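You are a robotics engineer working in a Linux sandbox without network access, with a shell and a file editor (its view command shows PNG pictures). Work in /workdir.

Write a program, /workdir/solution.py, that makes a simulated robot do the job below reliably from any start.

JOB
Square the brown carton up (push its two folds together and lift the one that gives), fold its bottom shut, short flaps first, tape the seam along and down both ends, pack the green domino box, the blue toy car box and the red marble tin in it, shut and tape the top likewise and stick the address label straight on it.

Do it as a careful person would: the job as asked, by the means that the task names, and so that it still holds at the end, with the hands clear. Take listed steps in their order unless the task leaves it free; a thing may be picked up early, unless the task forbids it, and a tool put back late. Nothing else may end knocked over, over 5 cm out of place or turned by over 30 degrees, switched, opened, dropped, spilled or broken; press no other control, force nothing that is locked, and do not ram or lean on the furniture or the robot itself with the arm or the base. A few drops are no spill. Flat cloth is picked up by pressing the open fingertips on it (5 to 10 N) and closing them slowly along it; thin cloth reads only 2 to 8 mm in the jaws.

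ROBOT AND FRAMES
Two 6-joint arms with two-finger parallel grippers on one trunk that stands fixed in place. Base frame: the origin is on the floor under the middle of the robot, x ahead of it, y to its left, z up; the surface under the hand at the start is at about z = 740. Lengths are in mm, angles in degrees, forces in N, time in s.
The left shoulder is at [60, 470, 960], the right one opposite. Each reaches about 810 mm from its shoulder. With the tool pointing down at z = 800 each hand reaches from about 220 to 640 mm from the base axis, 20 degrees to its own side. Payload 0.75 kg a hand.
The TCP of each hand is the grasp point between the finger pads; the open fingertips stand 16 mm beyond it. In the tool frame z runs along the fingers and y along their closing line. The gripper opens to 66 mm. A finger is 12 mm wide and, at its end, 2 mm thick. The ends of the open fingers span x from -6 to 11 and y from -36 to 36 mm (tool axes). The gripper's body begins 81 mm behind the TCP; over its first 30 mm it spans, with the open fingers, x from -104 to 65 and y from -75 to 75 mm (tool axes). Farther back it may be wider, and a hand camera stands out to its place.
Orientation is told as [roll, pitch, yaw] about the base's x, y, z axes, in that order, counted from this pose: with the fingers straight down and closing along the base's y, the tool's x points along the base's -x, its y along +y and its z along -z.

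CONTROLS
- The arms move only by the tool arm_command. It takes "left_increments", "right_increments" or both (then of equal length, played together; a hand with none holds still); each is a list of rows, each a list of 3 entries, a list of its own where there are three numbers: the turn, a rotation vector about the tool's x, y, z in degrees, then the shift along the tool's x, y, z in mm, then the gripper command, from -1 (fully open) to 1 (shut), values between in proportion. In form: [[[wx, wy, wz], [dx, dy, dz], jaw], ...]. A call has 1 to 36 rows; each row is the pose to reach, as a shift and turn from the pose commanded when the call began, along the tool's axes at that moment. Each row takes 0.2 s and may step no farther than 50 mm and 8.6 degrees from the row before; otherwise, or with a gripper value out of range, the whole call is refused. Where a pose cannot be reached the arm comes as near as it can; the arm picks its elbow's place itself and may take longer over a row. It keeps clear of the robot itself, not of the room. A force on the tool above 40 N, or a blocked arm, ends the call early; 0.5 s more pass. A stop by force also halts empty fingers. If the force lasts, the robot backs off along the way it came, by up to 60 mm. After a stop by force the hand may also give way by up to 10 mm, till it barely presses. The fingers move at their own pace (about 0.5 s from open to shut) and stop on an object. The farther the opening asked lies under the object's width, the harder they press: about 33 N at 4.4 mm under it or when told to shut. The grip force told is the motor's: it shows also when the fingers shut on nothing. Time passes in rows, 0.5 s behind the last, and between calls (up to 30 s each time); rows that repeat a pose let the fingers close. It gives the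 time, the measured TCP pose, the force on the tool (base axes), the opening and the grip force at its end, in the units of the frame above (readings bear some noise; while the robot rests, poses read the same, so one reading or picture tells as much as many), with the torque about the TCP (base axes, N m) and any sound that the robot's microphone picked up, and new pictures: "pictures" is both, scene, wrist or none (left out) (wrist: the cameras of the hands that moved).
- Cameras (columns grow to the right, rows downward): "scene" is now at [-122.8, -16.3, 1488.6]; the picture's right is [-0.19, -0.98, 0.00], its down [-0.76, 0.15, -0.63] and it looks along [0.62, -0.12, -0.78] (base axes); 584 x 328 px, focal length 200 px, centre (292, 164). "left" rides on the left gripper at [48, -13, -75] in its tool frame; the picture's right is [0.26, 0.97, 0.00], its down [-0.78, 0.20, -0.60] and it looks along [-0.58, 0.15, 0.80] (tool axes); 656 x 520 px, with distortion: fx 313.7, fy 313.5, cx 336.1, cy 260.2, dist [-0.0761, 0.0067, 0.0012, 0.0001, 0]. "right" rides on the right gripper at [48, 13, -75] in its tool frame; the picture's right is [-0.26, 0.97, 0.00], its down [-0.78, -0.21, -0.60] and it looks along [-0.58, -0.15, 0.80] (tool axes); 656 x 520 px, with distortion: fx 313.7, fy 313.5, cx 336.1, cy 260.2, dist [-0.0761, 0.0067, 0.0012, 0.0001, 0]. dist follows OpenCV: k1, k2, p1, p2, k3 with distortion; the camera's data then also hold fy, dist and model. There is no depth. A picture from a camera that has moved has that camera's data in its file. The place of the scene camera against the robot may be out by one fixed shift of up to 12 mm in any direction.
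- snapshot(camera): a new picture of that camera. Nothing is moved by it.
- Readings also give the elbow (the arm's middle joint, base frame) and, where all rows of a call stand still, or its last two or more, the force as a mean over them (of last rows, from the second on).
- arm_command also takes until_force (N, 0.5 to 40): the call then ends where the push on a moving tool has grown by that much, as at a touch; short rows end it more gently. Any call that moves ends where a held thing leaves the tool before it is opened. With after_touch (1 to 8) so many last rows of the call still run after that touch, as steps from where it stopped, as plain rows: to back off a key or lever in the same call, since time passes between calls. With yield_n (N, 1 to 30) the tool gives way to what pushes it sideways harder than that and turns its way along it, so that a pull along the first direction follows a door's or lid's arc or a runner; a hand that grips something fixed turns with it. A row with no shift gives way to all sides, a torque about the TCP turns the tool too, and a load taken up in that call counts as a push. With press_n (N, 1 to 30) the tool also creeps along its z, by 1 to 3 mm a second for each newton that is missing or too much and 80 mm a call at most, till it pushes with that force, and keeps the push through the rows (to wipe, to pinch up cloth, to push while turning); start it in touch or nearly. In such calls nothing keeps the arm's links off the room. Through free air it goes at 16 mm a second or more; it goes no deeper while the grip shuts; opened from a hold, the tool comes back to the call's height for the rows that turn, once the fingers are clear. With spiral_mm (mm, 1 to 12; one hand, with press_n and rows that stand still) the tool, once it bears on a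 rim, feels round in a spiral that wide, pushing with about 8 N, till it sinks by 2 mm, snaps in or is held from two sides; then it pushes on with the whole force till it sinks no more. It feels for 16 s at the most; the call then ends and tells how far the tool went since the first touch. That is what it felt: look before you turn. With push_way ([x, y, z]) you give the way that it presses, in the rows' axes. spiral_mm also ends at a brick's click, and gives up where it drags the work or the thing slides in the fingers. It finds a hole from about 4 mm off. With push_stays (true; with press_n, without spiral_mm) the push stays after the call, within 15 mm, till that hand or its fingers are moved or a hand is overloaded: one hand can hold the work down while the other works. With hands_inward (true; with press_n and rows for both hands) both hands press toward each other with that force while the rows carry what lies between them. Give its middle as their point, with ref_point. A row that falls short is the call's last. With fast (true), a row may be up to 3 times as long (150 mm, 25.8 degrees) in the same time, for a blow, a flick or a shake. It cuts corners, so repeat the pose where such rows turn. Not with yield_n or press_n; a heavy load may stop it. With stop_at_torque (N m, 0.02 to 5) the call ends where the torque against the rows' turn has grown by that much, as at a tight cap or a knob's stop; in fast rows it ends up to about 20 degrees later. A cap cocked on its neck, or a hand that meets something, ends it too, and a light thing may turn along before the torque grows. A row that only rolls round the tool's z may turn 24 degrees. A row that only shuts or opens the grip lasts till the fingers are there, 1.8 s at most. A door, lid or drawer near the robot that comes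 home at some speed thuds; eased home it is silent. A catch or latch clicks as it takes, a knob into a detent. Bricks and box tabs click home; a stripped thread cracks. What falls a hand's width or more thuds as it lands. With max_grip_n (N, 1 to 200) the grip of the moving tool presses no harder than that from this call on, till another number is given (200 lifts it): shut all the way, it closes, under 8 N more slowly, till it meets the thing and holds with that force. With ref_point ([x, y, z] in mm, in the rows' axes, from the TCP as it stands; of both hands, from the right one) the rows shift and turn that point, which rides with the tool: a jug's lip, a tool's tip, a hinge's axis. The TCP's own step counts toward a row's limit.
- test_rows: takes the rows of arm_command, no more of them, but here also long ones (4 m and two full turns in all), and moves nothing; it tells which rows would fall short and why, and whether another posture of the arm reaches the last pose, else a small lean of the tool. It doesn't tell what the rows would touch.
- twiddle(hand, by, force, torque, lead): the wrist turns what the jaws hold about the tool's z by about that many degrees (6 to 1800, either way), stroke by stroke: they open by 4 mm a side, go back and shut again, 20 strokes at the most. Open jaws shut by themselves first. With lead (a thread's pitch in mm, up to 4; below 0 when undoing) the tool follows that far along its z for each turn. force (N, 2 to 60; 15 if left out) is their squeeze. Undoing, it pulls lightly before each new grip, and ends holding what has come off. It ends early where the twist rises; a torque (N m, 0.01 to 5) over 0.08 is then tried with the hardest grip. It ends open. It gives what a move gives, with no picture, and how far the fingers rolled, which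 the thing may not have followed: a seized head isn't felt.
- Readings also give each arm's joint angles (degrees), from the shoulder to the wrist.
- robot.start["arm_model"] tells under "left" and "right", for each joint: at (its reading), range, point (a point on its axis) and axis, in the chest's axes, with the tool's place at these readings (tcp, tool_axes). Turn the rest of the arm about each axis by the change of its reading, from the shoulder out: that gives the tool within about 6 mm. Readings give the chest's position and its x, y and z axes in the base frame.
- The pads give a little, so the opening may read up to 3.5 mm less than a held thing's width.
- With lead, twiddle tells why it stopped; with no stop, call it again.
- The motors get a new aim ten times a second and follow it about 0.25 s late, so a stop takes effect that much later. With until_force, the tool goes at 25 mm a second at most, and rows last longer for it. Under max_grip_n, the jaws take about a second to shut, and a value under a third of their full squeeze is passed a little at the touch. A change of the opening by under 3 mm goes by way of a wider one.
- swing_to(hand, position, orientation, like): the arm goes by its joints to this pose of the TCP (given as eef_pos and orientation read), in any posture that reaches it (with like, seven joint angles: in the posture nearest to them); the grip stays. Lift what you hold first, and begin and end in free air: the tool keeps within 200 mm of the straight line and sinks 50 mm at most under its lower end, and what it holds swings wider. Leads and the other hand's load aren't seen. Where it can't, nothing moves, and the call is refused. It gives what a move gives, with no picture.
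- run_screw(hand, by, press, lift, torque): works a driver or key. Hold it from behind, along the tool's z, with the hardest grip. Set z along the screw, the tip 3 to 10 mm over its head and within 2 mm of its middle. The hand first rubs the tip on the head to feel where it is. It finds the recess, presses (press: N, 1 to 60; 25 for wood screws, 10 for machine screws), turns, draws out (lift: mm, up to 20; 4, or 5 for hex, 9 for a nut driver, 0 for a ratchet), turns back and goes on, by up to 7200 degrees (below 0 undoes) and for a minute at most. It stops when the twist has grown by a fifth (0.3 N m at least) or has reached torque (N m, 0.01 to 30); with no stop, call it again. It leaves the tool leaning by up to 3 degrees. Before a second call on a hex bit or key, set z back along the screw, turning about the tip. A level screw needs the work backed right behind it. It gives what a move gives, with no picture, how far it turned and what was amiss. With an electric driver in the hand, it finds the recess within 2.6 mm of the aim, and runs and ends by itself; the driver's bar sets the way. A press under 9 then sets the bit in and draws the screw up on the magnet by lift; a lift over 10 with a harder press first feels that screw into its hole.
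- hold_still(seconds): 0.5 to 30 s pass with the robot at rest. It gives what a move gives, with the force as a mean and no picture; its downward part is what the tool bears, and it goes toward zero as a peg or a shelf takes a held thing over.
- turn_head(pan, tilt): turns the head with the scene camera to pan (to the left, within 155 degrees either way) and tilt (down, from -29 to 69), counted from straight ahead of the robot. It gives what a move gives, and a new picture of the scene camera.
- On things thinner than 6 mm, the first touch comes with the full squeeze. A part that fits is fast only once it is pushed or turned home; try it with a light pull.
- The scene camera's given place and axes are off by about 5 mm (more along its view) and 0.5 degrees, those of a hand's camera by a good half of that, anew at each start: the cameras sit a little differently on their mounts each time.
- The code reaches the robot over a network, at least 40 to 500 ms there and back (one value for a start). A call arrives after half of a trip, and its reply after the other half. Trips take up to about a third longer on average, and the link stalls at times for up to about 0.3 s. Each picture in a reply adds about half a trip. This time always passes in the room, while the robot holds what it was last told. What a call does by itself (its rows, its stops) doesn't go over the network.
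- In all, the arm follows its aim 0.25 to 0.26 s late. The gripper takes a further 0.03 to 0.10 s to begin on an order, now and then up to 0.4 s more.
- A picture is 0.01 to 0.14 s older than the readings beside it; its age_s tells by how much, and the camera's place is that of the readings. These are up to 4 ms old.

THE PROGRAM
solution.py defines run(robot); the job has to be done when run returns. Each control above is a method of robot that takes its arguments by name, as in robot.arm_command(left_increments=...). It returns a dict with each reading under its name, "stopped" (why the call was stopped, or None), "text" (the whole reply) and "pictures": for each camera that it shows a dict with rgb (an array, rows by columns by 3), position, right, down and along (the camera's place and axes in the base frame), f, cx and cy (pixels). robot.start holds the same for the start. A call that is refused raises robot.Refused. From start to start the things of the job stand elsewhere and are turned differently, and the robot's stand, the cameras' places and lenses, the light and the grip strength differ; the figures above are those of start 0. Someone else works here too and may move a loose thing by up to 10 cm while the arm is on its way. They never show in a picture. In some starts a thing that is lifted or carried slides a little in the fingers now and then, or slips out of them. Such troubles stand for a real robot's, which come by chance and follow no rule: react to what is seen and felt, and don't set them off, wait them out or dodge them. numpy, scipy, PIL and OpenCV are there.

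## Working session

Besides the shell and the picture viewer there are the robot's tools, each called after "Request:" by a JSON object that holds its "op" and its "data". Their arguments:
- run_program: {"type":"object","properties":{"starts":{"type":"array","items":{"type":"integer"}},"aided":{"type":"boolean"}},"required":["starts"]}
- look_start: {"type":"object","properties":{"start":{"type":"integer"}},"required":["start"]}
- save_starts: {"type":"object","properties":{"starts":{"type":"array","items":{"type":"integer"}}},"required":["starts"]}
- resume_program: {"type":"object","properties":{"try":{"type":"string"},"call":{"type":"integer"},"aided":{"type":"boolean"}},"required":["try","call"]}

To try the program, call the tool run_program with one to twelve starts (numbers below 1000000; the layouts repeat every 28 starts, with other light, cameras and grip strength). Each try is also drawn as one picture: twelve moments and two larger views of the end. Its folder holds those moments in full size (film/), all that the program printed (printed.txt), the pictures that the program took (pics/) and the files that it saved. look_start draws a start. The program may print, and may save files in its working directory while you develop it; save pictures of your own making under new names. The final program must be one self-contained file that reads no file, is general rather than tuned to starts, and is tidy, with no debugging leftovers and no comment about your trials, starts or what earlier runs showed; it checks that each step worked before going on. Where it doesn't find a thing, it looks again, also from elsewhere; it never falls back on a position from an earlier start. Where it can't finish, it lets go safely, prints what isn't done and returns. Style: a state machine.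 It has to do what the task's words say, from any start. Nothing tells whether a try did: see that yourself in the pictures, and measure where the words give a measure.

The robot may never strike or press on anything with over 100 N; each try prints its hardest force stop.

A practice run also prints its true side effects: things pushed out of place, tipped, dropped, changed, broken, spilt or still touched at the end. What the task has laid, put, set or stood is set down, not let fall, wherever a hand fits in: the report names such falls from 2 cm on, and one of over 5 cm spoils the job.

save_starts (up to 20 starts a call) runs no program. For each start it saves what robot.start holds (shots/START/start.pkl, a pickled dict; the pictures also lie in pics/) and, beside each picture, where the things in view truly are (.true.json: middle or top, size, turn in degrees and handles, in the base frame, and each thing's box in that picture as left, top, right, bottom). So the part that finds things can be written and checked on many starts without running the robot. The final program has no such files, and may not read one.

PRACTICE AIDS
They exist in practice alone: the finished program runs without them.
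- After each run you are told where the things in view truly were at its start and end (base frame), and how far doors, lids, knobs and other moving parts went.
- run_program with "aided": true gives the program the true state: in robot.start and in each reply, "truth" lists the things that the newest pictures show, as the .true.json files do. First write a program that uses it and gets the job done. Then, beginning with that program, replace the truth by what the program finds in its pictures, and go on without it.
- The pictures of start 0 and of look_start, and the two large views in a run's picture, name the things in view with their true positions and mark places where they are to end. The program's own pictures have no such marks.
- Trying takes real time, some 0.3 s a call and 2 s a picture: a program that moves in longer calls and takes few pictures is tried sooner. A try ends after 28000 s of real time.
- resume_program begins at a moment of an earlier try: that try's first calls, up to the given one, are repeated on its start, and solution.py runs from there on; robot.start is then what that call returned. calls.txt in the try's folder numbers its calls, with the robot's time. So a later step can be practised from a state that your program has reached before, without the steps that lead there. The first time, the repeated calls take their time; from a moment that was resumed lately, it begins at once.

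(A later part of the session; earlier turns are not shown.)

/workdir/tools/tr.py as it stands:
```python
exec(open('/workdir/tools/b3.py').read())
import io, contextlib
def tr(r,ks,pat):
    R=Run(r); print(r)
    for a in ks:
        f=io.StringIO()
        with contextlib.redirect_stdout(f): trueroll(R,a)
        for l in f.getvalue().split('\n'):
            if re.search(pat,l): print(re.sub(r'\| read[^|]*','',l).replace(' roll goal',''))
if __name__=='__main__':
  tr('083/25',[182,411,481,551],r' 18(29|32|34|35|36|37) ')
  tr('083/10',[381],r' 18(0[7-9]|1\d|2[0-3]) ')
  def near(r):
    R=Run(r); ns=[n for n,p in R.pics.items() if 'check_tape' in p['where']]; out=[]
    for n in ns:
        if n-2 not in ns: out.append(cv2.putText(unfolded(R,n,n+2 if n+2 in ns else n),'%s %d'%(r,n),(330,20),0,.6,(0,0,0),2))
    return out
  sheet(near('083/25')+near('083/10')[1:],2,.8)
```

```bash
cd /workdir && ls && ls runs | tail -5 && md5sum dev/final_088.py solution.py && wc -l src/*.py && diff -rq src dev/src_v8
```

```text
L
__pycache__
dev
pics
runs
shots
solution.py
src
start0
tools
view
sight_22.pk
sight_25.pk
sight_7.pk
sight_8.pk
truecams.pk
027654ddf243a223de58b5eb6d0e4c3a  dev/final_088.py
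bd40b0059f75a84eacd2dd7a90354385  solution.py
   233 src/a_geo.py
   108 src/b_route.py
   315 src/c_rig.py
   109 src/d_cam.py
   154 src/e_calib.py
   215 src/f_things.py
   254 src/g_bench.py
   700 src/h_job.py
    39 src/y_run.py
  2127 total
```

```bash
cd /workdir && grep -n "def " src/h_job.py && sed -n '/def hold_shut/,/def turn_over/p' src/h_job.py
```

```text
16:    def __init__(self, robot):
43:    def calibrate(self):
64:    def survey(self):
77:    def inspect(self):
100:    def place(self):
103:    def expect(self, pose, *angles):
106:    def look_at_carton(self):
124:    def approach(self, stages, jaw):
131:    def check_carton(self):
137:    def behind_fold(self, tube, angle, away=0, across=0):
143:    def on_fold(self, tube, angle, away=0, across=0, overlap=20):
152:    def make_room(self):
156:        def room(shift):
162:        def on_top(along, rise):
176:    def lift_fold(self, start, last, overlap, most_force):
181:        def slid(share, angle):
192:        def hands(angle, away=0, rise=0):
195:        def squeeze(angle):
215:    def let_fold_down(self, hands, first, last):
223:    def loosen(self):
229:    def square(self):
233:        def bend(first, last, push):
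256:    def carry(self, hands, way):
261:        def beside(stop, away, rise):
264:        def squeeze(stage):
279:    def stand_up(self):
281:        def hands(frame, tilt, away=0):
295:    def on_walls(self, half, twists, frame, tilt, away=0):
300:    def turn_over(self):
315:    def shift(self):
317:        def way(half, tilt):
322:        def stages(option):
334:    def over_end(self, frame, along, rise):
338:    def behind_short_flap(self, end, angle, away=0):
344:    def pinch_ends(self, ends, goal=None):
349:        def hands(frame, along, rise):
364:    def behind_long_flap(self, arm, along, angle, away=0):
371:    def fold_long(self, arms, along):
388:    def release_long(self, along):
395:    def fold_bottom_ends(self):
404:    def fold_second(self, arm, along):
409:    def fold_sides(self):
418:    def fold_top(self):
422:        def near(angle, away=0):
444:    def hold_shut(self):
448:        def astride(across, rise, lean):
466:    def gun_at(self, along, height, pitch, across=0):
476:    def fetch_gun(self):
480:        def grasp(lean):
483:        def by_wall(away, rise=0):
493:    def tape(self):
499:        def roll(along, height, pitch, push_along, push_up, **options):
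507:        def up_far_wall(pitch):
510:        def down_near_wall(pitch):
564:    def hold_aside(self):
573:    def check_tape(self):
589:    def pack(self):
596:        def lowered(height):
624:    def check_packed(self):
638:    def stick_label(self):
642:        def pinch(frame, twist, back=0):
646:        def presser(along, rise):
688:    def check_label(self):
    def hold_shut(self):
        """The right hand presses its long flap flat, and the left one takes both over, astride the seam."""
        left, right = self.arms

        def astride(across, rise, lean):
            return hand(self.carton.pose, (-65, across, self.crease + rise), slant(lean, 1, 0), (-1, 0, 0))

        self.locate(self.gun, right)
        self.fold_long([right], 30)
        self.travel(left, astride(16, 100, 25), astride(0, 0, 34), jaw=OPEN)
        self.settle(left)
        self.move({left: [astride(16, 45, 30), astride(0, 4, 34)]}, step=8, push={left: -8 * UP})
        self.press({left: -22 * UP}, rows=4)
        self.move({right: right.goal.shifted(0, 0, -70)}, step=12, push={right: NO_PUSH})
        self.carton.angles[3:] = 90
        from_above = self.view(right, self.carton.pose.at(30, 0, self.crease), 220 * UP)
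        if not self.confirm(self.carton, [from_above], on_table(12, 6, 0, 0, 0, 0, 0)):
            raise Trouble("the carton's top is not clear to see")
        if self.carton.pose.local(left.tips)[2] > self.crease + 16:
            raise Trouble("the flaps are not held down")
        return "fetch_gun"

    def gun_at(self, along, height, pitch, across=0):
        """The right tool's pose that has the gun's roller at that place by the carton, square to the nearest wall.

        At the near wall the hand comes right behind the roller, or the push would turn the gun in the fingers.
        """
        near = along < -END
        yaw = 3 * near - self.carton.angles[0] * (abs(along) > END)
        roller = Pose((along, across + 5 * near, height), Rz(yaw) @ Ry(pitch) @ Rx(90))
        return self.carton.pose @ roller @ Pose(-ROLLER) @ self.right.hold.inv()

    def fetch_gun(self):
        """Pick the gun up. Its weight turns it in the fingers, so set its angle against the carton's wall."""
        right = self.right

        def grasp(lean):
            return Pose((-38, -17, 19), axes(slant(lean, 1, 0), x=V(1, 0, 0)))

        def by_wall(away, rise=0):
            return self.gun_at(80, self.crease - 30 + rise, 105, -FLANK - ROLLER[2] - away)

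        self.pick_up(right, self.gun, [grasp(42), grasp(36)], 44, GUN_WEIGHT, (6, -6, 12, -12, 18, -18))
        self.travel(right, by_wall(55), by_wall(0))
        right.hold = grasp(32).inv()
        self.move({right: by_wall(0)}, step=10, spin=3)
        self.move({right: [by_wall(25), by_wall(25, 70)]})
        return "tape"

    def tape(self):
        """Roll tape up the far wall, along the seam and down the near wall, and cut it by pitching the gun."""
        left, right, carton, tool = self.left, self.right, self.carton.pose, self.gun_at
        top, wall = self.crease + CARD / 2, END + ROLLER_RADIUS
        foot, riding = top - TAPE_TAIL, top + ROLLER_RADIUS

        def roll(along, height, pitch, push_along, push_up, **options):
            """Take the roller there while it pushes. Gives where it has got to."""
            push = carton.R @ V(push_along, 0, push_up + GUN_WEIGHT)
            brace = carton.R @ V(-0.7 * push_along * (abs(along) > END), 0, left.push[2])
            self.move({right: tool(along, height, pitch), left: left.goal}, push={right: push, left: brace},
                      **{"step": 6, "spin": 4, **options})
            return carton.local(self.gun.pose.at(ROLLER))[::2]

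        def up_far_wall(pitch):
            return [{right: tool(wall + 20, foot, pitch)}, {right: tool(wall, top + 25, pitch)}]

        def down_near_wall(pitch):
            return [{right: tool(-wall - 12, top - depth, pitch + depth / 3)} for depth in (0, 33)]

        way = ((wall, top + 40, 90), (wall + 20, top, 120), (0, top, 90), (-wall, top, 38), (-wall, foot, 28))
        self.travel(right, *(tool(*stop) for stop in way))
        self.check_hold(right, left, None)
        steep = self.roomiest((135, 130, 125, 120), up_far_wall, self.carton, enough=10, table=True)
        shallow = self.roomiest(range(6, 31, 4), down_near_wall, self.carton, enough=10, table=True)
        self.move({right: [tool(wall + 24, top + 15, 105), tool(wall + 20, foot + 20, steep - 5)]})
        snug = right.gap
        for force in (10, 13, 16):
            roll(wall + 14, foot + 8, steep, 0, 0, step=20)
            self.settle(right, within=1.5)
            self.sounds.clear()
            roll(wall, foot + 8, steep, 0, 0)
            far, _ = roll(wall, foot + 8, steep, -force, 0, hold=2)
            roll(far, top, steep, -force, 3)
            if "rip" in self.sounds:
                break
            roll(wall + 14, top, steep, 0, 0)
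        else:
            raise Trouble("the tape does not take")
        for above in riding + np.arange(2, 45, 6):
            # The push prises the fingers apart, and the roller trails below its reading by that.
            if roll(far - 3, above, steep, -6, 3)[1] - 5 - 6.5 * (right.gap - snug) > riding - 3:
                roll(END - 6, above - 5, 118, -3, 0)
                along, height = roll(END - 12, riding + 1, 110, -3, -7)
                if along < END - 11 and height > top - 3:
                    break
        else:
            raise Trouble("the roller does not get over the edge")
        _, height = roll(80, riding, 100, -3, -9)
        roll(28, height, 95, -3, -9)
        self.hold_aside()
        roll(-60, height, 78, -3, -10)
        roll(-wall - 10, height, 66, -2, -10)
        for force in (13, 16, 19):
            # The roller springs off the edge, and the tape goes on only from near where it last stuck.
            roll(-wall - 12, top, shallow, 0, 0, step=12, spin=6)
            self.settle(right, within=3)
            roll(-wall, top - 3, shallow, force - 1, 0, hold=1)
            near, _ = roll(-wall, top - 18, shallow + 6, force, 0)
            roll(near, top - 33, shallow + 11, force, 0, hold=1)
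            roll(near, foot + 3, 40, force, 0, spin=3)
            roll(near, foot - 4, 56, force - 1, 0, spin=2)
            roll(-wall - 24, foot, 55, 0, 0)
            if "snap" in self.sounds:
                break
        self.move({right: tool(-wall - 34, top + 60, 55)})
        self.press({left: NO_PUSH}, rows=2)
        self.move({left: left.goal.shifted(0, 0, -80)})
        self.put_back(right)
        return "inspect"

    def hold_aside(self):
        """Move the left hand out of the gun's way, and let it hold the carton from beside the tape."""
        left, toward = self.left, V(cosd(50), -sind(50), 0)
        beside = hand(self.carton.pose, (-30, 69, self.crease + 4), slant(42, *toward[:2]), -toward)
        self.press({left: NO_PUSH}, rows=2)
        self.move({left: left.goal + 25 * UP}, jaws={left: [SHUT]})
        self.move({left: [beside + 23 * UP, beside]})
        self.press({left: -22 * UP})

    def check_tape(self):
        """All along the seam and down both walls, the tape's colour has to stand out from the card beside it."""
        carton, top = self.carton.pose, self.crease + CARD / 2
        middle, sides = range(-12, 13, 3), [y for y in range(-66, 67, 3) if abs(y) > 44]
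        for end in (-1, 1):
            camera = self.view(self.right, carton.at(end * END, 0, top - 10), carton.R @ V(90 * end, -70, 160))
            for along, depth in [(along, 0) for along in range(0, 109, 12)] + [(END, depth) for depth in (12, 21, 30)]:
                tape, card = (camera.warmth(carton.at(lattice((end * along,), ys, (top - depth,))))
                              for ys in (middle, sides))
                if tape < card + 0.25:
                    return "hold_shut"
        self.taped, self.carton.angles[3:] = True, 90
        return "turn_over" if self.crease == BOTTOM_UP else "stick_label"

    # ------------------------------------------------------------ packing

    def pack(self):
        thing, arm, lean, grip, along, entering, landing, leaving = self.to_pack[0]
        grasps = [hand(Pose((0, 0, thing.points[:, 2].max()), Rz(yaw)), (grip, 0, -16), slant(lean, 1, 0), (-1, 0, 0))
                  for yaw in range(0, 360, 20 if thing.shape is tin else 180)]
        self.pick_up(arm, thing, grasps, 66, 1.5)
        carton, across = self.carton.pose, (0, 4, -4, 7)[self.attempt % 4]

        def lowered(height):
            """The tool when the thing is that far above the carton's floor. It passes the flaps nearer the middle."""
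            tilt = np.interp(height, (8, 55, 125, 175), (landing, entering, entering, entering / 2))
            middle = np.interp(height, (125, 175), (along, 0.75 * along))
            tool = Pose((0, 0, 0), Rx(tilt) @ axes(slant(lean, 1, 0), x=V(-1, 0, 0)))
            load = tool.at(arm.load)
            tool += V(middle - load[:, 0].mean(), across - tool.at(0, 0, -86)[1], 2 * CARD + height - load[:, 2].min())
            return within_reach(arm.side, carton @ tool, 592)

        self.travel(arm, lowered(215), lowered(150), lowered(0))
        self.check_hold(arm, arm)
        self.settle(arm)
        self.check_carton()
        self.move({arm: [lowered(175), lowered(140)]}, step=15)
        self.settle(arm)
        heights = [110, 85, 60, 35, 10]
        for i, height in enumerate(heights):
            self.move({arm: lowered(height)}, step=10)
            if arm.pose.p[2] - arm.goal.p[2] > 13:
                self.move({arm: [lowered(h) for h in heights[i::-1] + [125, 175, 215]]}, step=15)
                raise Trouble("something is in the way of the %s" % thing.name)
        self.move({arm: lowered(-1)}, step=4, push={arm: NO_PUSH})
        aside = arm.goal.turned((leaving - landing) * carton.R[:, 0], arm.goal.at(0, 0, -86))
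        way_out = [aside, aside.shifted(0, 0, -18)] + [lowered(h) for h in (55, 125, 175, 200)]
        self.let_go(arm)
        self.move({arm: way_out}, step=12)
        return "check_packed"

    def check_packed(self):
        """The thing's colour has to show inside the carton."""
        thing, arm = self.to_pack[0][:2]
        camera = self.view(arm, self.carton.pose.at(-20, 0, 40), 300 * UP)
        inside = self.carton.pose.at(lattice(range(-116, 117, 3), range(-81, 82, 3), (45,)))
        if camera.share(thing.colours[0], inside)[0] > 0.003:
            self.things.remove(thing)
            self.to_pack.pop(0)
        else:
            thing.pose = None
        return "inspect"

    # ------------------------------------------------------------ the label

    def stick_label(self):
        """Pinch the label's free edge, peel it off, lay its other edge on the carton and press it on."""
        left, right, sticker = self.left, self.right, self.label

        def pinch(frame, twist, back=0):
            tool = Pose((0, -36, 72), Rx(-25) @ Rz(twist) @ axes(V(0, 1, 0), x=V(1, 0, 0)))
            return frame @ tool.shifted(0, 0, -16 - back)

        def presser(along, rise):
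            return hand(top, (along, 0, rise), slant(20, -0.9, 0.44), (-1, 0, 0))

        self.locate(sticker, left)
        self.carton.print_colours = ["white"]
        feeder = sticker.pose
        twist = self.roomiest((0, 10, -10, 18, -18, 26, -26, 34, -34),
                              lambda t: [{left: pinch(feeder, t, back)} for back in (45, 0)], sticker, enough=24)
        self.travel(left, pinch(feeder, twist, 45), pinch(feeder, twist), jaw=jaw_for(30))
        self.settle(left, within=1.5)
        self.move({left: pinch(feeder, twist)}, step=6)
        self.settle(left, within=1.5)
        self.grip({left: SHUT})
        taken_at = left.q
        self.move({left: pinch(feeder.shifted(0, 0, 15), twist)}, step=3)
        self.move({left: pinch(feeder.shifted(0, -15, 45), twist)}, step=5)
        self.move({left: pinch(feeder.shifted(0, -45, 120), twist)}, step=10)
        left.held, left.hold, self.taken_at = Thing("label", label, ["white"]), pinch(ORIGIN, twist).inv(), taken_at
        for _ in range(3):
            top = self.carton.pose.shifted(0, -LABEL_ASIDE, self.crease + CARD / 2)
            laid = top @ Pose((8, 0, 36 - 72), Rz(-90))
            self.travel(left, pinch(laid + 75 * UP, twist), pinch(laid, twist))
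            if not self.has_moved(self.carton, self.picture(), 10):
                break
        self.move({left: pinch(laid + 20 * UP, twist)}, step=10)
        self.settle(left, within=1.5)
        self.move({left: pinch(laid, twist)}, step=4)
        left.held = None
        self.travel(right, presser(32, 35), presser(32, 0), jaw=jaw_for(50))
        self.move({right: presser(32, 1)}, step=6)
        self.press({right: -8 * UP})
        self.move({left: left.goal + 5 * UP}, jaws={left: [jaw_for(12)]}, hold=2)
        self.move({left: pinch(laid + 5 * UP, twist, 30)}, step=4)
        self.move({left: left.goal.shifted(0, 0, -40) + 70 * UP})
        self.park(left)
        for along in (0, -34):
            self.move({right: [right.goal + 30 * UP, presser(along, 30)]}, push={right: NO_PUSH})
            self.move({right: presser(along, 1)}, step=6)
            self.press({right: -8 * UP})
        self.move({right: right.goal + 60 * UP}, push={right: NO_PUSH})
        return "check_label"

    def check_label(self):
        """The label has to lie on the carton, in line with its edges."""
        camera = self.view(self.right, self.carton.pose.at(0, 0, self.crease), V(-20, -40, 260))
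        self.confirm(self.carton, [camera], on_table(15, 8, *0 * self.carton.angles))
        top = self.carton.pose.shifted(0, 0, self.crease + CARD / 2)
        stuck = Thing("label", partial(cuboid, *LABEL, 0.2), ["white"], yaws=top.yaw + np.arange(45, 136, 10))
        match = search(stuck, camera, level=top.p[2])
        if match.quality < 0.5 or np.abs(top.local(stuck.pose.p)).max() > FLANK:
            return "inspect"
        if abs(wrap(stuck.pose.yaw - top.yaw, 90)) > 10:
            print("Not done: the label is on the carton, but not straight.")
        self.park()
        return "done"
```

```bash
cd /workdir && tools/mk final && md5sum solution.py dev/final_088.py && cat /tmp/t1.py && cat tools/mk && ls dev runs/089 runs/089/* | head -80
```

```text
built 08:58:14
027654ddf243a223de58b5eb6d0e4c3a  solution.py
027654ddf243a223de58b5eb6d0e4c3a  dev/final_088.py
s=open('/workdir/tools/tr.py').read(); exec(s[:s.index("if __name__")])
import io,contextlib
r='089/100'; R=Run(r)
ks=[int(m) for m in re.findall(r'#(\d+) t\d+ == tape',open('/workdir/runs/089_start100/printed.txt').read())]
for a in ks[:2]:
    f=io.StringIO()
    with contextlib.redirect_stdout(f): trueroll(R,a)
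    print(r,a); print('\n'.join(l.replace(' roll goal','') for l in f.getvalue().split('\n')[3:] if 'hold' not in l and 'put_' not in l))
#!/usr/bin/env python3
# mk [stop=a,b] [x=extra.py] [run:call ...]: build a dev solution;  mk final: the plain one
import sys, glob, pickle, zlib, base64, time, py_compile
src = ''.join(open(f).read() for f in sorted(glob.glob('/workdir/src/[a-y]_*.py')))
if sys.argv[1:] != ['final']:
    src += open('/workdir/dev/hx.py').read()
    for a in sys.argv[1:]:
        if a.startswith('stop='): src += '\nSTOP = %r\n' % a[5:].split(',')
        elif a.startswith('x='): src += open('/workdir/dev/' + a[2:]).read()
        else:
            r, c = a.split(':'); d = glob.glob('/workdir/runs/%s*' % r.replace('/', '_start'))[0] if '/' not in r else '/workdir/runs/' + r.replace('/', '_start')
            print(d.split('/')[-1], c)
            src += '\nRESUME.append(%r)\n' % base64.b64encode(zlib.compress(pickle.load(open(d + '/dev.pk', 'rb'))['hist'][int(c)]))
open('/workdir/solution.py', 'w').write(src); py_compile.compile('/workdir/solution.py', doraise=True); print('built', time.strftime('%T'))
dev:
devlib.py
e1.py
e10.py
e11.py
e12.py
e13.py
e14.py
e15.py
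e16.py
e17.py
e18.py
e19.py
e2.py
e20.py
e21.py
e22.py
e23.py
e24.py
e25.py
e26.py
e27.py
e28.py
e29.py
e3.py
e30.py
e31.py
e32.py
e33.py
e34.py
e35.py
e36.py
e37.py
e38.py
e39.py
e4.py
e40.py
e5.py
e6.py
e7.py
e8.py
e9.py
final_088.py
hx.py
kin.py
lib0.py
old_cam.py
src_v1
src_v2
src_v3
src_v4
src_v5
src_v6
src_v7
src_v8
x1.py
x41.py
x42.py
x43.py
x44.py
x45.py
x_drag.py
xp.pyls: cannot access 'runs/089': No such file or directory
ls: cannot access 'runs/089/*': No such file or directory
```

```bash
cd /workdir && cat src/c_rig.py
```

```text
# ---------------------------------------------------------------- moving the arms

OPEN, SHUT = -1.0, 1.0
Row = namedtuple("Row", "aim q play jaw push")


def jaw_for(gap):
    return float(np.clip(1 - gap / 33.0, OPEN, SHUT))


class Arm:
    """One arm. All poses and joint angles are true ones, that is readings plus offsets."""

    SOFTNESS = V(0.33, 0.21, 0.2, 0.72, 0.3, 2.0)    # degrees that each joint gives per N m
    MASSES = V(0.92, 0.87, 0.3)                      # kg, as if at elbow, wrist and TCP
    STRENGTH = 11.2                                  # N m that the shoulder lifts against its friction

    def __init__(self, side):
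        self.side = side
        self.offsets = np.zeros(6)      # true joint angles less the motors' readings
        self.mount = None               # the hand camera in the tool frame
        self.table_colour = None        # as that camera sees it
        self.q_read = None
        self.aim = None                 # pose last commanded, as the motors count
        self.unsure = True              # whether that pose is in doubt, as at first and after a stop
        self.q_goal = None              # joint angles last asked for
        self.play = np.zeros(6)         # the way each joint last moved, -1 to 1
        self.trim = np.zeros(6)         # lag that the friction model leaves over
        self.push = np.zeros(3)         # force that the tool is to exert
        self.jaw = OPEN
        self.force = np.zeros(3)
        self.gap = 66.0
        self.held = None                # the thing in the fingers
        self.hold = None                # its pose in the tool frame

    def read(self, reply):
        self.q_read = np.delete(V(*reply[self.side + "_joint angles"]), 2)
        self.as_read = Pose(reply[self.side + "_eef_pos"], from_rpy(reply[self.side + "_orientation"]))
        self.force = V(*reply[self.side + "_ft_force"])
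        self.gap = reply[self.side + "_finger_gap"]

    @property
    def q(self):
        return self.q_read + self.offsets

    @property
    def pose(self):
        return forward(self.side, self.q)

    @property
    def goal(self):
        return forward(self.side, self.q_goal)

    @property
    def tips(self):
        return self.pose.at(0, 0, 16)

    @property
    def blocked(self):
        """Whether the hand feels more force than friction and the wanted push account for."""
        return norm(self.force + self.push) > 17

    @property
    def has_lost(self):
        """Whether the fingers have shut where they should hold something."""
        return self.held is not None and self.gap < self.held.width / 2

    @property
    def load(self):
        """Points on what the hand holds, in the tool frame."""
        return self.hold.at(self.held.bulk) if self.held else np.zeros((0, 3))

    def command_for(self, q, play, push=(0, 0, 0)):
        """The pose to command so that weight, friction and the push leave the joints at q."""
        arms = levers(self.side, q)
        load = -9.81 * arms[:, :, 2] @ self.MASSES
        sag = V(0, 0.31, -0.16, 0, 0.05, 0) + V(0, 0.165, 0.13, 0.86, 0.26, 0) * load
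        friction = V(0.18, 0.52, 0.43, 0.15, 0.26, 0.2) + V(0, 0.098, 0, 0.25, 0.07, 0) * np.abs(load)
        motors = q - self.offsets - sag + friction * play - self.trim + self.give(q, push)
        return forward(self.side, motors, Pose(SHOULDER[self.side]))

    def reserve(self, q):
        """What the shoulder has to spare for lifting the arm and its load, in N m."""
        reach = norm((forward(self.side, q).at(self.hold.p) - SHOULDER[self.side])[:2]) / 1000 if self.held else 0
        return self.STRENGTH + 9.81 * levers(self.side, q)[1, :, 2] @ self.MASSES - self.push[2] * reach

    def give(self, q, push):
        """How far the joints give way under a push."""
        return self.SOFTNESS * (levers(self.side, q)[:, 2] @ push) if np.any(push) else np.zeros(6)

    def solve(self, pose, near):
        q = nearest_posture(self.side, pose, near)
        if q is None or slack(q) < -2:
            raise OutOfReach(self.side, pose)
        return q


class Rig:
    """Both arms, and the calls that move them."""

    ROW, ROWS = (49.0, 8.4), 36

    def __init__(self, robot):
        self.robot = robot
        self.left, self.right = self.arms = Arm("left"), Arm("right")
        self.things = []                # what stands on the table
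        self.fences = []                # further parts to keep out of
        self.head = ORIGIN              # correction to the told pose of the scene camera
        self.table_colour = None        # as that camera sees it
        self.sounds = []                # all that the microphone has picked up
        self.take(robot.start)
        for arm in self.arms:
            arm.aim, arm.q_goal = arm.as_read, arm.q
            arm.mount = arm.as_read.inv() @ mount_of(robot.start["pictures"][arm.side])

    def take(self, reply):
        for line in re.findall(r"^heard: (.*)", reply.get("text", ""), re.MULTILINE):
            self.sounds += line.split(", ")
        for arm in self.arms:
            if arm.side + "_eef_pos" in reply:
                arm.read(reply)
                if arm.held:
                    arm.held.pose = arm.pose @ arm.hold
        return reply

    def call(self, name, **arguments):
        return self.take(getattr(self.robot, name)(**arguments))

    def swing(self, arm, q, push=(0, 0, 0)):
        """Go by the joints through free air. This also makes the commanded pose known exactly."""
        arm.play = np.clip(np.trunc((q - arm.q) / 0.3), -1, 1)
        arm.trim = np.zeros(6)
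        aim = arm.command_for(q, arm.play, push)
        reply = self.call("swing_to", hand=arm.side, position=aim.p.tolist(), orientation=to_rpy(aim.R).tolist(),
                          like=np.insert(q - arm.offsets, 2, 0).tolist())
        arm.aim, arm.q_goal, arm.unsure = aim, np.array(q), bool(reply["stopped"])

    def run(self, joints, jaws=None, push=None, rest=False, **options):
        """Play lists of joint angles, one list for each moving arm, in step. Trouble if that is stopped.

        jaws gives lists of gripper commands likewise, push the forces to build up on the way.
        With rest the command ends in the middle of the friction, where the joints do not creep.
        """
        count = max(len(qs) for qs in joints.values())
        plan = {}
        for arm, qs in joints.items():
            grips, force = (jaws or {}).get(arm, [arm.jaw]), (push or {}).get(arm, arm.push)
            plan[arm] = [(qs[min(i, len(qs) - 1)], grips[min(i, len(grips) - 1)],
                          arm.push + (force - arm.push) * min(i + 1, count) / count, i < count + 2)
                         for i in range(count + 3 * rest)]
        done, slips = 0, 0
        while done < count + 3 * rest:
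            rows, reached = self.rows_for({arm: steps[done:] for arm, steps in plan.items()})
            stop = self.send(rows, options)
            if not stop:
                done += reached[-1]
                continue
            # Fingers that only brush past card count as holding it, so this stop can be idle.
            slips += 1
            if "left the tool" not in stop or slips > 12 or any(arm.has_lost for arm in joints):
                raise Trouble(stop.splitlines()[0])
            for arm in joints:
                self.swing(arm, arm.q, plan[arm][min(done + reached[-1], count) - 1][2])
            row = re.search(r"row (\d+)", stop)
            done += ([0] + reached)[min(int(row.group(1)) - 1, len(reached))] if row else 0

    def rows_for(self, plan):
        """Rows for one call, and for each row how many steps of the plan are done after it."""
        last = {arm: Row(arm.aim, arm.q_goal, arm.play, arm.jaw, arm.push) for arm in plan}
        rows, reached = {arm: [] for arm in plan}, []
        for i, steps in enumerate(zip(*plan.values())):
            new, parts = {}, 1
            for arm, (q, jaw, force, moving) in zip(plan, steps):
                urge = q - last[arm].q if norm(q - last[arm].q) > 0.01 else arm.give(q, force - last[arm].push)
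                play = np.clip(last[arm].play + urge / 0.15, -1, 1) * moving
                arm.trim = arm.trim * np.exp(-np.abs(q - last[arm].q) / 4)
                new[arm] = Row(arm.command_for(q, play, force), q, play, jaw, force)
                parts = max(parts, *np.ceil(np.divide(last[arm].aim.gap(new[arm].aim), self.ROW)).astype(int))
            if len(reached) + parts > self.ROWS and reached:
                break
            for arm in plan:
                rows[arm] += [new[arm]._replace(aim=last[arm].aim.blend(new[arm].aim, t))
                              for t in np.arange(1, parts + 1) / parts]
            reached += [i] * (parts - 1) + [i + 1]
            last = new
        return rows, reached

    def send(self, rows, options):
        """One call of arm_command. Gives the reason if it was stopped."""
        arguments = dict(options, pictures="none")
        for arm, arm_rows in rows.items():
            steps = [(arm.aim.inv() @ row.aim, row.jaw) for row in arm_rows]
            arguments[arm.side + "_increments"] = [[turn_of(step.R).tolist(), step.p.tolist(), float(jaw)]
                                                   for step, jaw in steps]
        reply = self.call("arm_command", **arguments)
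        for arm in self.arms:
            arm.unsure |= bool(reply["stopped"])
        for arm, arm_rows in rows.items():
            if reply["stopped"]:
                row = min(arm_rows, key=lambda r: sum(r.aim.gap(arm.as_read)))
                arm.aim, arm.q_goal, arm.jaw, arm.push = arm.as_read, arm.q, row.jaw, np.zeros(3)
            else:
                arm.aim, arm.q_goal, arm.play, arm.jaw, arm.push = arm_rows[-1]
        return reply["stopped"]

    def move(self, paths, step=25.0, spin=6.0, hold=0, **options):
        """Move tools along straight lines. paths maps arms to their poses, or is a list of such maps."""
        if isinstance(paths, list):
            paths = {arm: [stage[arm] for stage in paths] for arm in paths[0]}
        paths = {arm: p if isinstance(p, list) else [p] for arm, p in paths.items()}
        now = {arm: arm.goal for arm in paths}
        joints = {arm: [] for arm in paths}
        for i in range(max(len(p) for p in paths.values())):
            ahead = {arm: p[min(i, len(p) - 1)] for arm, p in paths.items()}
            longest = max(max(np.divide(now[arm].gap(ahead[arm]), (step, spin))) for arm in paths)
            parts = max(1, int(np.ceil(longest - 1e-6)))
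            for arm in paths:
                for t in np.arange(1, parts + 1) / parts:
                    near = joints[arm][-1] if joints[arm] else arm.q_goal
                    joints[arm].append(arm.solve(now[arm].blend(ahead[arm], t), near))
            now = ahead
        self.run({arm: qs + qs[-1:] * hold for arm, qs in joints.items()}, **options)

    def glide(self, arm, stops, step=42.0, spin=7.5, past=None, **options):
        """Move by the joints, evenly, through a list of joint angles, and more slowly close past solids."""
        joints, q = [], arm.q_goal
        for stop in stops:
            probe = [forward(arm.side, q + t * (stop - q)) for t in np.linspace(0, 1, 9)]
            parts = max(max(np.divide(a.gap(b), (step, spin))) for a, b in zip(probe, probe[1:])) * 8
            parts = int(np.ceil(max(parts, np.abs(stop - q).max() / 10, 1)))
            for ahead in np.linspace(q, stop, parts + 1)[1:]:
                rows = int(np.ceil(55 / max(clearance(arm, ahead, past), 20))) if past else 1
                joints += list(np.linspace(q, ahead, rows + 1)[1:])
                q = ahead
        self.run({arm: joints}, **options)

    def other(self, arm):
        return self.left if arm is self.right else self.right

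    def standing(self, *but):
        """The things with a known place that are in no hand."""
        return [t for t in self.things if t.pose and t not in but + (self.left.held, self.right.held)]

    def surroundings(self, *but, table=True):
        loose = [part for thing in self.standing(*but) for part in thing.room_taken()]
        return [TABLE_TOP] * table + [STAND] + self.fences + loose

    def obstacles(self, arm):
        return Solids(self.surroundings() + room_taken(self.other(arm)))

    def posture_for(self, arm, poses):
        """Joint angles for the first pose, such that the others can follow without a wrist flip."""
        best = None
        for first in postures(arm.side, poses[0]):
            qs = [first]
            for a, b in zip(poses, poses[1:]):
                for t in (0.25, 0.5, 0.75, 1):
                    qs.append(None if qs[-1] is None else nearest_posture(arm.side, a.blend(b, t), qs[-1]))
            if qs[-1] is not None and min(map(slack, qs)) >= 0:
                cost = joint_length(first, arm.q_goal) + 8 * max(12 - min(map(slack, qs)), 0) + 40 * (first[4] < 0)
                if best is None or cost < best[0]:
                    best = cost, first
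        if best is None:
            raise OutOfReach(arm.side, poses[0])
        return best[1]

    def travel(self, arm, *poses, jaw=None):
        """Go round all obstacles to the first pose, or to joint angles. The other poses are the ones to follow."""
        target = self.posture_for(arm, poses) if isinstance(poses[0], Pose) else poses[0]
        jaw = arm.jaw if jaw is None else jaw
        arm.gap = max(arm.gap, 33 * (1 - jaw))
        solids = self.obstacles(arm)
        self.glide(arm, find_route(arm, target, solids), past=solids, jaws={arm: [jaw]}, rest=not arm.unsure)
        if arm.unsure:
            self.swing(arm, target, arm.push)

    def settle(self, *arms, within=2.5, tries=2):
        """Correct what is left between the goal and the reading. For free air only."""
        for _ in range(tries):
            off = [a for a in arms if max(np.divide(a.pose.gap(a.goal), (1, 0.4))) > within and not a.blocked]
            if not off:
                return
            for arm in off:
                error = arm.q - arm.q_goal
                error[np.abs(error) < V(0.06, 0.06, 0.08, 0.15, 0.15, 0.25)] = 0
                reverse = error * arm.play > 0
                error[reverse & (np.abs(error) < 0.25)] = 0
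                arm.play = np.where(error != 0, -np.sign(error), arm.play)
                arm.trim = np.clip(np.where(reverse & (error != 0), -0.1 * np.sign(error), arm.trim + error), -2, 2)
            self.run({arm: [arm.q_goal] for arm in off}, rest=True)

    def grip(self, jaws, rows=3, **options):
        self.run({arm: [arm.q_goal] * rows for arm in jaws}, {arm: [jaw] for arm, jaw in jaws.items()}, **options)

    def press(self, forces, rows=3):
        self.run({arm: [arm.q_goal] * rows for arm in forces}, push=forces)

    def bear_down(self, arm, force):
        """Press down, and go lower till that is felt."""
        self.press({arm: -force * UP}, rows=6)
        for _ in range(3):
            if arm.force[2] < 0.75 * force:
                self.move({arm: arm.goal - 3 * UP})

    def picture(self, arm=None):
        """A new picture of an arm's camera, or of the scene camera, with its true place."""
        name = arm.side if arm else "scene"
        data = self.call("snapshot", camera=name)["pictures"][name]
        hands = []
        for each in self.arms:
            fingers, limbs, body = arm_parts(each.side, each.q, each.gap)
            hands += fingers + limbs + [body] * (each is not arm)
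        pose = arm.pose @ arm.mount if arm else self.head @ mount_of(data)
        return Camera(data, pose, hands, (arm or self).table_colour)
```

```bash
cd /workdir && cat src/y_run.py && sed -n 1,135p src/h_job.py
```

```text
    # ------------------------------------------------------------ running the states

    def recover(self):
        self.back_off()
        if self.crease == UPRIGHT and self.to_pack and not self.to_pack[0].thing.pose:
            return "check_packed"
        return self.after_trouble

    def not_done(self):
        """The parts of the job that are still open."""
        bottom_up = self.crease == BOTTOM_UP
        parts = [("squaring the carton", self.carton.shape is lying_carton),
                 ("shutting and taping its bottom", bottom_up and not self.taped),
                 *(("packing the " + packing.thing.name, True) for packing in self.to_pack),
                 ("shutting and taping its top", bottom_up or not self.taped), ("sticking the label on", True)]
        return ", ".join(name for name, is_open in parts if is_open)

    def work(self, state):
        """Go from state to state till the job is done, or till a step has been tried too often."""
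        visits = Counter()
        troubles = Trouble, self.robot.Refused, ValueError, cv2.error      # the last two where a picture is of no use
        while state != "done":
            step = state, self.crease, len(self.to_pack)
            self.attempt, visits[step] = visits[step], visits[step] + 1
            if self.attempt >= {"inspect": 30, "recover": 10}.get(state, 5):
                with suppress(*troubles):
                    self.back_off()
                print("Not done:", self.not_done())
                return
            try:
                state = getattr(self, state)()
            except troubles as trouble:
                print("%s: %s" % (state, trouble))
                state, self.trouble = "recover", trouble


def run(robot):
    Job(robot).work("calibrate")

# ---------------------------------------------------------------- the job

ALL_LOOSE_THINGS = lattice((0, 1000), (-800, 800), (0, 825))
FOLD_SPOTS = 0, 15, -15, 30, -30    # where along a fold a hand may take it

# How a thing goes into the carton: the hand's lean and its grip along the thing, the thing's place along the
# carton, and its sideways tilt on entering, landing and leaving. The tilt keeps the wide gripper between the flaps.
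# All goes to the near end, so that the far flap can be folded right in.
Packing = namedtuple("Packing", "thing arm lean grip along entering landing leaving")


class Job(Bench):
    """The state machine. Each state acts, checks what came of it, and gives the next state."""

    def __init__(self, robot):
        super().__init__(robot)
        self.carton = Thing("carton", lying_carton, ["brown"], angles=[FLAT])
        self.gun = Thing("tape gun", tape_gun, ["red", "orange"], width=22,
                         unseen=np.vstack([drum(*ROLLER[:2], 13, 0, 58), lattice((-10,), (-40, 0), (5, 53))]))
        self.label = Thing("label", label, ["white"], yaws=range(-130, -45, 10),
                           unseen=np.vstack([lattice((-60, 60), (-27, 92), (0, 75)), box(*LABEL, 55, 75)]))
        dominoes = Thing("domino box", partial(cuboid, 140, 50, 36), ["green"], ["white"], width=49)
        car = Thing("toy car box", partial(cuboid, 110, 45, 40), ["blue"], ["white", "yellow"], width=44)
        marbles = Thing("marble tin", tin, ["red", "white"], width=55)
        self.things = [self.carton, self.gun, dominoes, car, self.label, marbles]
        self.to_pack = [Packing(dominoes, self.left, 15, 18, -32, -25, -25, -31),
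                        Packing(car, self.left, 20, 15, -12, 14, 3, 6),
                        Packing(marbles, self.right, -22, 0, -88, 24, 24, 27)]
        self.carton.yaws = self.label.yaws
        self.doubts = [20]                  # how far the carton's angles may be from what is expected
        self.crease = BOTTOM_UP
        self.folding_place = None           # where both hands reach the carton's ends from above
        self.work_place = None              # where they reach its long walls, and inside
        self.ends_down = False              # whether the upper short flaps have been folded right in
        self.taped = False                  # whether tape has been seen on the upper seam
        self.trouble = None                 # what last went wrong
        self.after_trouble = "calibrate"    # the state to go on from after recovering
        self.attempt = 0                    # how often the present step has been tried before

    # ------------------------------------------------------------ getting to know the cell

    def calibrate(self):
        self.fences = [ALL_LOOSE_THINGS, instruction_card(NEAREST_EDGE)]
        self.park()
        views = [View(self.picture(), None, None)]
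        for arm in self.arms:
            for q in CALIBRATION_VIEWS:
                self.travel(arm, q)
                views.append(View(self.picture(arm), arm, arm.q))
            self.park(arm)
        shared = adjust_bundle(self, views)
        for owner, arm in ((self, None), (self.left, self.left), (self.right, self.right)):
            cameras = [view.camera for view in views if view.arm is arm]
            owner.table_colour = table_colour(cameras)
            for camera in cameras:
                camera.table_colour = owner.table_colour
        level(self, [view.camera for view in views[1:]])
        if np.sum(shared[1:] < 15) > 4:
            raise Trouble("the cameras share too little to be calibrated")
        self.after_trouble = "survey"
        return "survey"

    def survey(self):
        scene = self.picture()
        for thing in self.things:
            self.find(thing, scene)
        self.edge = table_edge(scene)
        self.fences = [instruction_card(self.edge)]
        ahead = np.clip(self.edge + 95, 388, 412)
        self.folding_place, self.work_place = place(ahead, -60, -90), place(ahead, -70, -40)
        self.after_trouble = "inspect"
        return "inspect"

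    # ------------------------------------------------------------ watching the carton

    def inspect(self):
        """Look at the carton, and choose the step that it is ready for."""
        self.look_at_carton()
        if self.carton.shape is lying_carton:
            return "stand_up" if self.carton.angles[0] > 82 else "square" if self.carton.angles[0] > 5 else "make_room"
        near, far, right, left = self.carton.angles[1:]
        self.ends_down &= min(near, far) > 30
        if self.ends_down:
            self.carton.angles[1:3], self.doubts[1:3] = 95, (0, 0)
        out_of_reach, self.trouble = isinstance(self.trouble, OutOfReach), None
        if max(np.divide(self.carton.pose.gap(self.place), (24, 6))) > (0.4 if out_of_reach else 1):
            return "shift"
        if self.taped:
            return "turn_over" if self.crease == BOTTOM_UP else "stick_label"
        if self.crease == UPRIGHT and self.to_pack:
            return "pack"
        if self.ends_down and min(right, left) > 28:
            return "check_tape" if min(right, left) > 75 else "hold_shut"
        if self.crease == BOTTOM_UP:
            return "fold_sides" if self.ends_down else "fold_bottom_ends"
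        return "fold_sides" if self.ends_down and right > 28 else "fold_top"

    @property
    def place(self):
        return self.folding_place if self.crease == BOTTOM_UP and not self.ends_down else self.work_place

    def expect(self, pose, *angles):
        self.carton.pose, self.carton.angles = pose, V(*angles)

    def look_at_carton(self):
        """Measure the carton's pose and angles from both sides. Long flaps that were flat may have sprung up."""
        carton = self.carton
        for offset in (V(-80, 230, 330), V(-30, 180, 380), V(-140, 260, 300)):
            for arm in sorted(self.arms, key=lambda arm: norm(arm.tips - carton.middle)):
                self.point_camera(arm, carton.middle, offset * V(1, SIDE[arm.side], 1))
            cameras = [self.picture(arm) for arm in (self.left, self.right, None)]
            guesses = [(carton.angles, on_table(25, 12, *self.doubts))]
            if 90 in carton.angles[3:]:
                flat = V(*carton.angles[:3], 90, 90), on_table(25, 12, 2, 0, 0, 0, 0)
                sprung = np.minimum(carton.angles, (90, 95, 95, 48, 48)), on_table(25, 12, 2, 0, 0, 20, 20)
                guesses = [flat] if self.taped else [flat, sprung]
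            if self.confirm_best(carton, cameras, guesses, coarsest=32):
                return
            carton.yaws = carton.pose.yaw + np.arange(-80, 81, 10)
            self.find(carton)
        raise Trouble("the carton is not as expected")

    def approach(self, stages, jaw):
        """Bring hands to the first of the stages that they are to pass, and see that the carton has stayed put."""
        for arm in stages[0]:
            self.travel(arm, *(stage[arm] for stage in stages), jaw=jaw)
        self.settle(*stages[0])
        self.check_carton()

    def check_carton(self):
        if self.has_moved(self.carton, self.picture(), 16):
            raise Trouble("the carton has been moved")

    # ------------------------------------------------------------ squaring the carton
```

```bash
cd /workdir && cat tools/tr.py && python3 /tmp/t1.py | cut -c1-200
```

```text
exec(open('/workdir/tools/b3.py').read())
import io, contextlib
def tr(r,ks,pat):
    R=Run(r); print(r)
    for a in ks:
        f=io.StringIO()
        with contextlib.redirect_stdout(f): trueroll(R,a)
        for l in f.getvalue().split('\n'):
            if re.search(pat,l): print(re.sub(r'\| read[^|]*','',l).replace(' roll goal',''))
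if __name__=='__main__':
  tr('083/25',[182,411,481,551],r' 18(29|32|34|35|36|37) ')
  tr('083/10',[381],r' 18(0[7-9]|1\d|2[0-3]) ')
  def near(r):
    R=Run(r); ns=[n for n,p in R.pics.items() if 'check_tape' in p['where']]; out=[]
    for n in ns:
        if n-2 not in ns: out.append(cv2.putText(unfolded(R,n,n+2 if n+2 in ns else n),'%s %d'%(r,n),(330,20),0,.6,(0,0,0),2))
    return out
  sheet(near('083/25')+near('083/10')[1:],2,.8)
089/100 204
208 1906 move goal 155 0 -25 130 | read 157 0 -27 | true 156 -2 -26 131 ax -3 1 | F -7 -7 -5 g21.9
209 1909 149 0 -37 135 | read 152 0 -39 | true 150 -3 -36 136 ax -2 0 | F -4 -2 -3 g21.9
210 1910 sett goal 149 0 -37 135 | read 150 0 -39 | true 149 -4 -36 137 ax -2 0 | F 0 0 -5 g21.9
211 1910 sett goal 149 0 -37 135 | read 148 1 -38 | true 147 -2 -35 137 ax -2 0 | F 2 1 -5 g21.9
212 1912 135 0 -37 135 | read 137 1 -39 | true 137 -3 -39 136 ax -2 0 | F 10 8 -5 g21.9
213 1913 135 0 -37 135 | read 129 2 -39 | true 137 -4 -52 130 ax 1 -1 | F 11 6 -5 g23.3 rip
214 1914 129 0 0 135 | read 123 2 -1 | true 138 -10 -20 126 ax 4 -1 | F 5 1 -8 g23.9
215 1922 126 0 14 135 | read 122 2 15 | true 137 -9 -3 126 ax 3 -1 | F 8 5 -4 g23.9
216 1922 126 0 20 135 | read 117 3 24 | true 122 0 14 132 ax 0 -2 | F 1 0 -9 g23.0
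217 1923 117 0 14 118 | read 111 1 15 | true 111 9 11 119 ax -1 -3 | F 7 8 -2 g22.1
218 1924 111 0 13 110 | read 103 0 14 | true 100 10 12 113 ax -3 -2 | F 6 6 4 g22.1 snap, rip
219 1929 80 0 12 100 | read 71 -1 11 | true 65 4 11 105 ax -4 -0 | F 5 7 4 g22.3 rip, rip
220 1930 28 0 11 95 | read 19 -1 11 | true 12 3 11 100 ax -2 -1 | F 4 6 6 g22.4 rip, rip
225 1932 -60 0 11 78 | read -61 0 13 | true -59 -7 10 78 ax -1 1 | F 2 -4 6 g22.0 rip, rip, rip
226 1933 -145 5 11 66 | read -151 -3 -10 | true -153 -8 -14 69 ax 0 3 | F 5 -7 -7 g21.9 rip, rip, rip
227 1936 -147 5 0 10 | read -148 4 -5 | true -143 0 -8 13 ax -0 -0 | F 7 -7 -3 g21.9
228 1938 -135 5 -3 10 | read -124 6 -10 | true -135 -13 -35 22 ax -9 -3 | F -12 8 -6 g24.4 rip
229 1939 -135 5 -18 16 | read -122 5 -25 | true -137 -16 -51 28 ax -11 -2 | F -11 8 -6 g24.2
230 1940 -122 0 -33 21 | read -110 0 -41 | true -138 -22 -73 38 ax -14 -1 | F -12 7 -6 g25.4
231 1941 -122 0 -42 40 | read -108 1 -44 | true -146 -22 -66 57 ax -13 3 | F -9 6 -3 g25.4 snap
232 1942 -122 0 -49 56 | read -116 2 -43 | true -158 -21 -53 73 ax -11 5 | F -10 6 0 g25.4
233 1943 -159 5 -45 55 | read -161 3 -47 | true -180 1 -57 64 ax -1 0 | F 6 -6 -5 g24.1
234 1946 move goal -169 5 60 55 | read -171 5 58 | true -192 2 48 65 ax 0 0 | F 6 -7 -8 g24.0
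235 1947 pres goal -169 5 60 55 | read -172 5 58 | true -189 3 48 64 ax -0 -0 | F 5 -6 -8 g24.0
236 1948 move goal -169 5 60 55 | read -172 5 58 | true -189 3 48 64 ax -0 -0 | F 5 -7 -7 g24.0

089/100 280
284 1906 move goal 155 0 -25 130 | read 156 0 -28 | true 156 -6 -27 131 ax -2 0 | F -8 -7 -5 g22.1
285 1909 149 0 -37 135 | read 151 1 -38 | true 150 -4 -36 135 ax -2 -0 | F -2 0 -1 g22.1
286 1910 sett goal 149 0 -37 135 | read 149 -2 -40 | true 149 -6 -38 136 ax -3 1 | F 6 5 -4 g22.1
287 1910 sett goal 149 0 -37 135 | read 148 0 -39 | true 146 -5 -35 137 ax -3 1 | F -5 -3 -6 g22.1
288 1912 135 0 -37 135 | read 138 0 -39 | true 137 -6 -36 136 ax -2 -0 | F 11 7 -6 g22.1
289 1913 135 0 -37 135 | read 131 1 -40 | true 137 -7 -49 131 ax 0 -1 | F 13 8 -5 g22.8 rip
290 1914 131 0 0 135 | read 126 2 -3 | true 137 -1 -18 127 ax -1 -1 | F 6 1 -8 g23.7 rip
291 1922 128 0 13 135 | read 122 2 18 | true 135 -2 0 127 ax -1 -1 | F 6 4 -4 g23.7 rip
292 1922 128 0 19 135 | read 118 3 24 | true 123 2 13 132 ax -2 -1 | F 2 0 -7 g22.7
293 1923 117 0 15 118 | read 111 1 14 | true 108 8 13 119 ax -1 -2 | F 7 8 -3 g22.1
294 1924 111 0 13 110 | read 102 -1 13 | true 99 4 12 113 ax -1 -2 | F 6 7 3 g22.1 rip
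295 1929 80 0 11 100 | read 72 -1 11 | true 67 2 11 104 ax -3 0 | F 4 6 5 g22.1 rip, rip
296 1930 28 0 11 95 | read 21 -1 11 | true 15 3 11 99 ax -4 0 | F 3 6 6 g22.1 rip, rip
301 1932 -60 0 11 78 | read -60 1 12 | true -59 -3 10 78 ax -1 1 | F 3 -4 6 g22.0 rip, rip, rip
302 1933 -145 5 11 66 | read -152 -3 -9 | true -154 -14 -9 68 ax -1 6 | F 4 -7 -6 g22.0 rip, rip, rip
303 1936 -147 5 0 14 | read -151 5 -4 | true -149 -4 -6 17 ax -4 1 | F 8 -7 -3 g22.0
304 1937 sett goal -147 5 0 14 | read -149 6 2 | true -147 -5 1 15 ax -4 1 | F -3 2 -5 g22.0
305 1938 -135 5 -3 14 | read -132 8 3 | true -133 -5 -3 18 ax -5 -1 | F -17 9 -2 g22.7 rip
306 1939 -135 5 -18 20 | read -119 6 -23 | true -136 -15 -43 31 ax -12 0 | F -11 8 -6 g23.8
307 1940 -119 0 -33 25 | read -104 0 -39 | true -137 -29 -67 41 ax -18 1 | F -11 7 -6 g25.5
308 1941 -119 0 -42 40 | read -105 1 -43 | true -147 -27 -63 57 ax -17 5 | F -9 7 -4 g25.5 snap
309 1942 -119 0 -49 56 | read -113 3 -43 | true -157 -26 -51 73 ax -15 8 | F -10 7 1 g25.4
310 1943 -159 5 -45 55 | read -163 3 -48 | true -169 8 -55 60 ax 2 0 | F 7 -7 -5 g22.6
311 1946 move goal -169 5 60 55 | read -169 5 58 | true -176 10 52 60 ax 3 0 | F 6 -7 -8 g22.6
312 1947 pres goal -169 5 60 55 | read -170 4 58 | true -176 9 51 60 ax 2 0 | F 5 -6 -7 g22.6
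313 1948 move goal -169 5 60 55 | read -171 4 58 | true -178 10 51 60 ax 2 0 | F 4 -7 -7 g22.6
```

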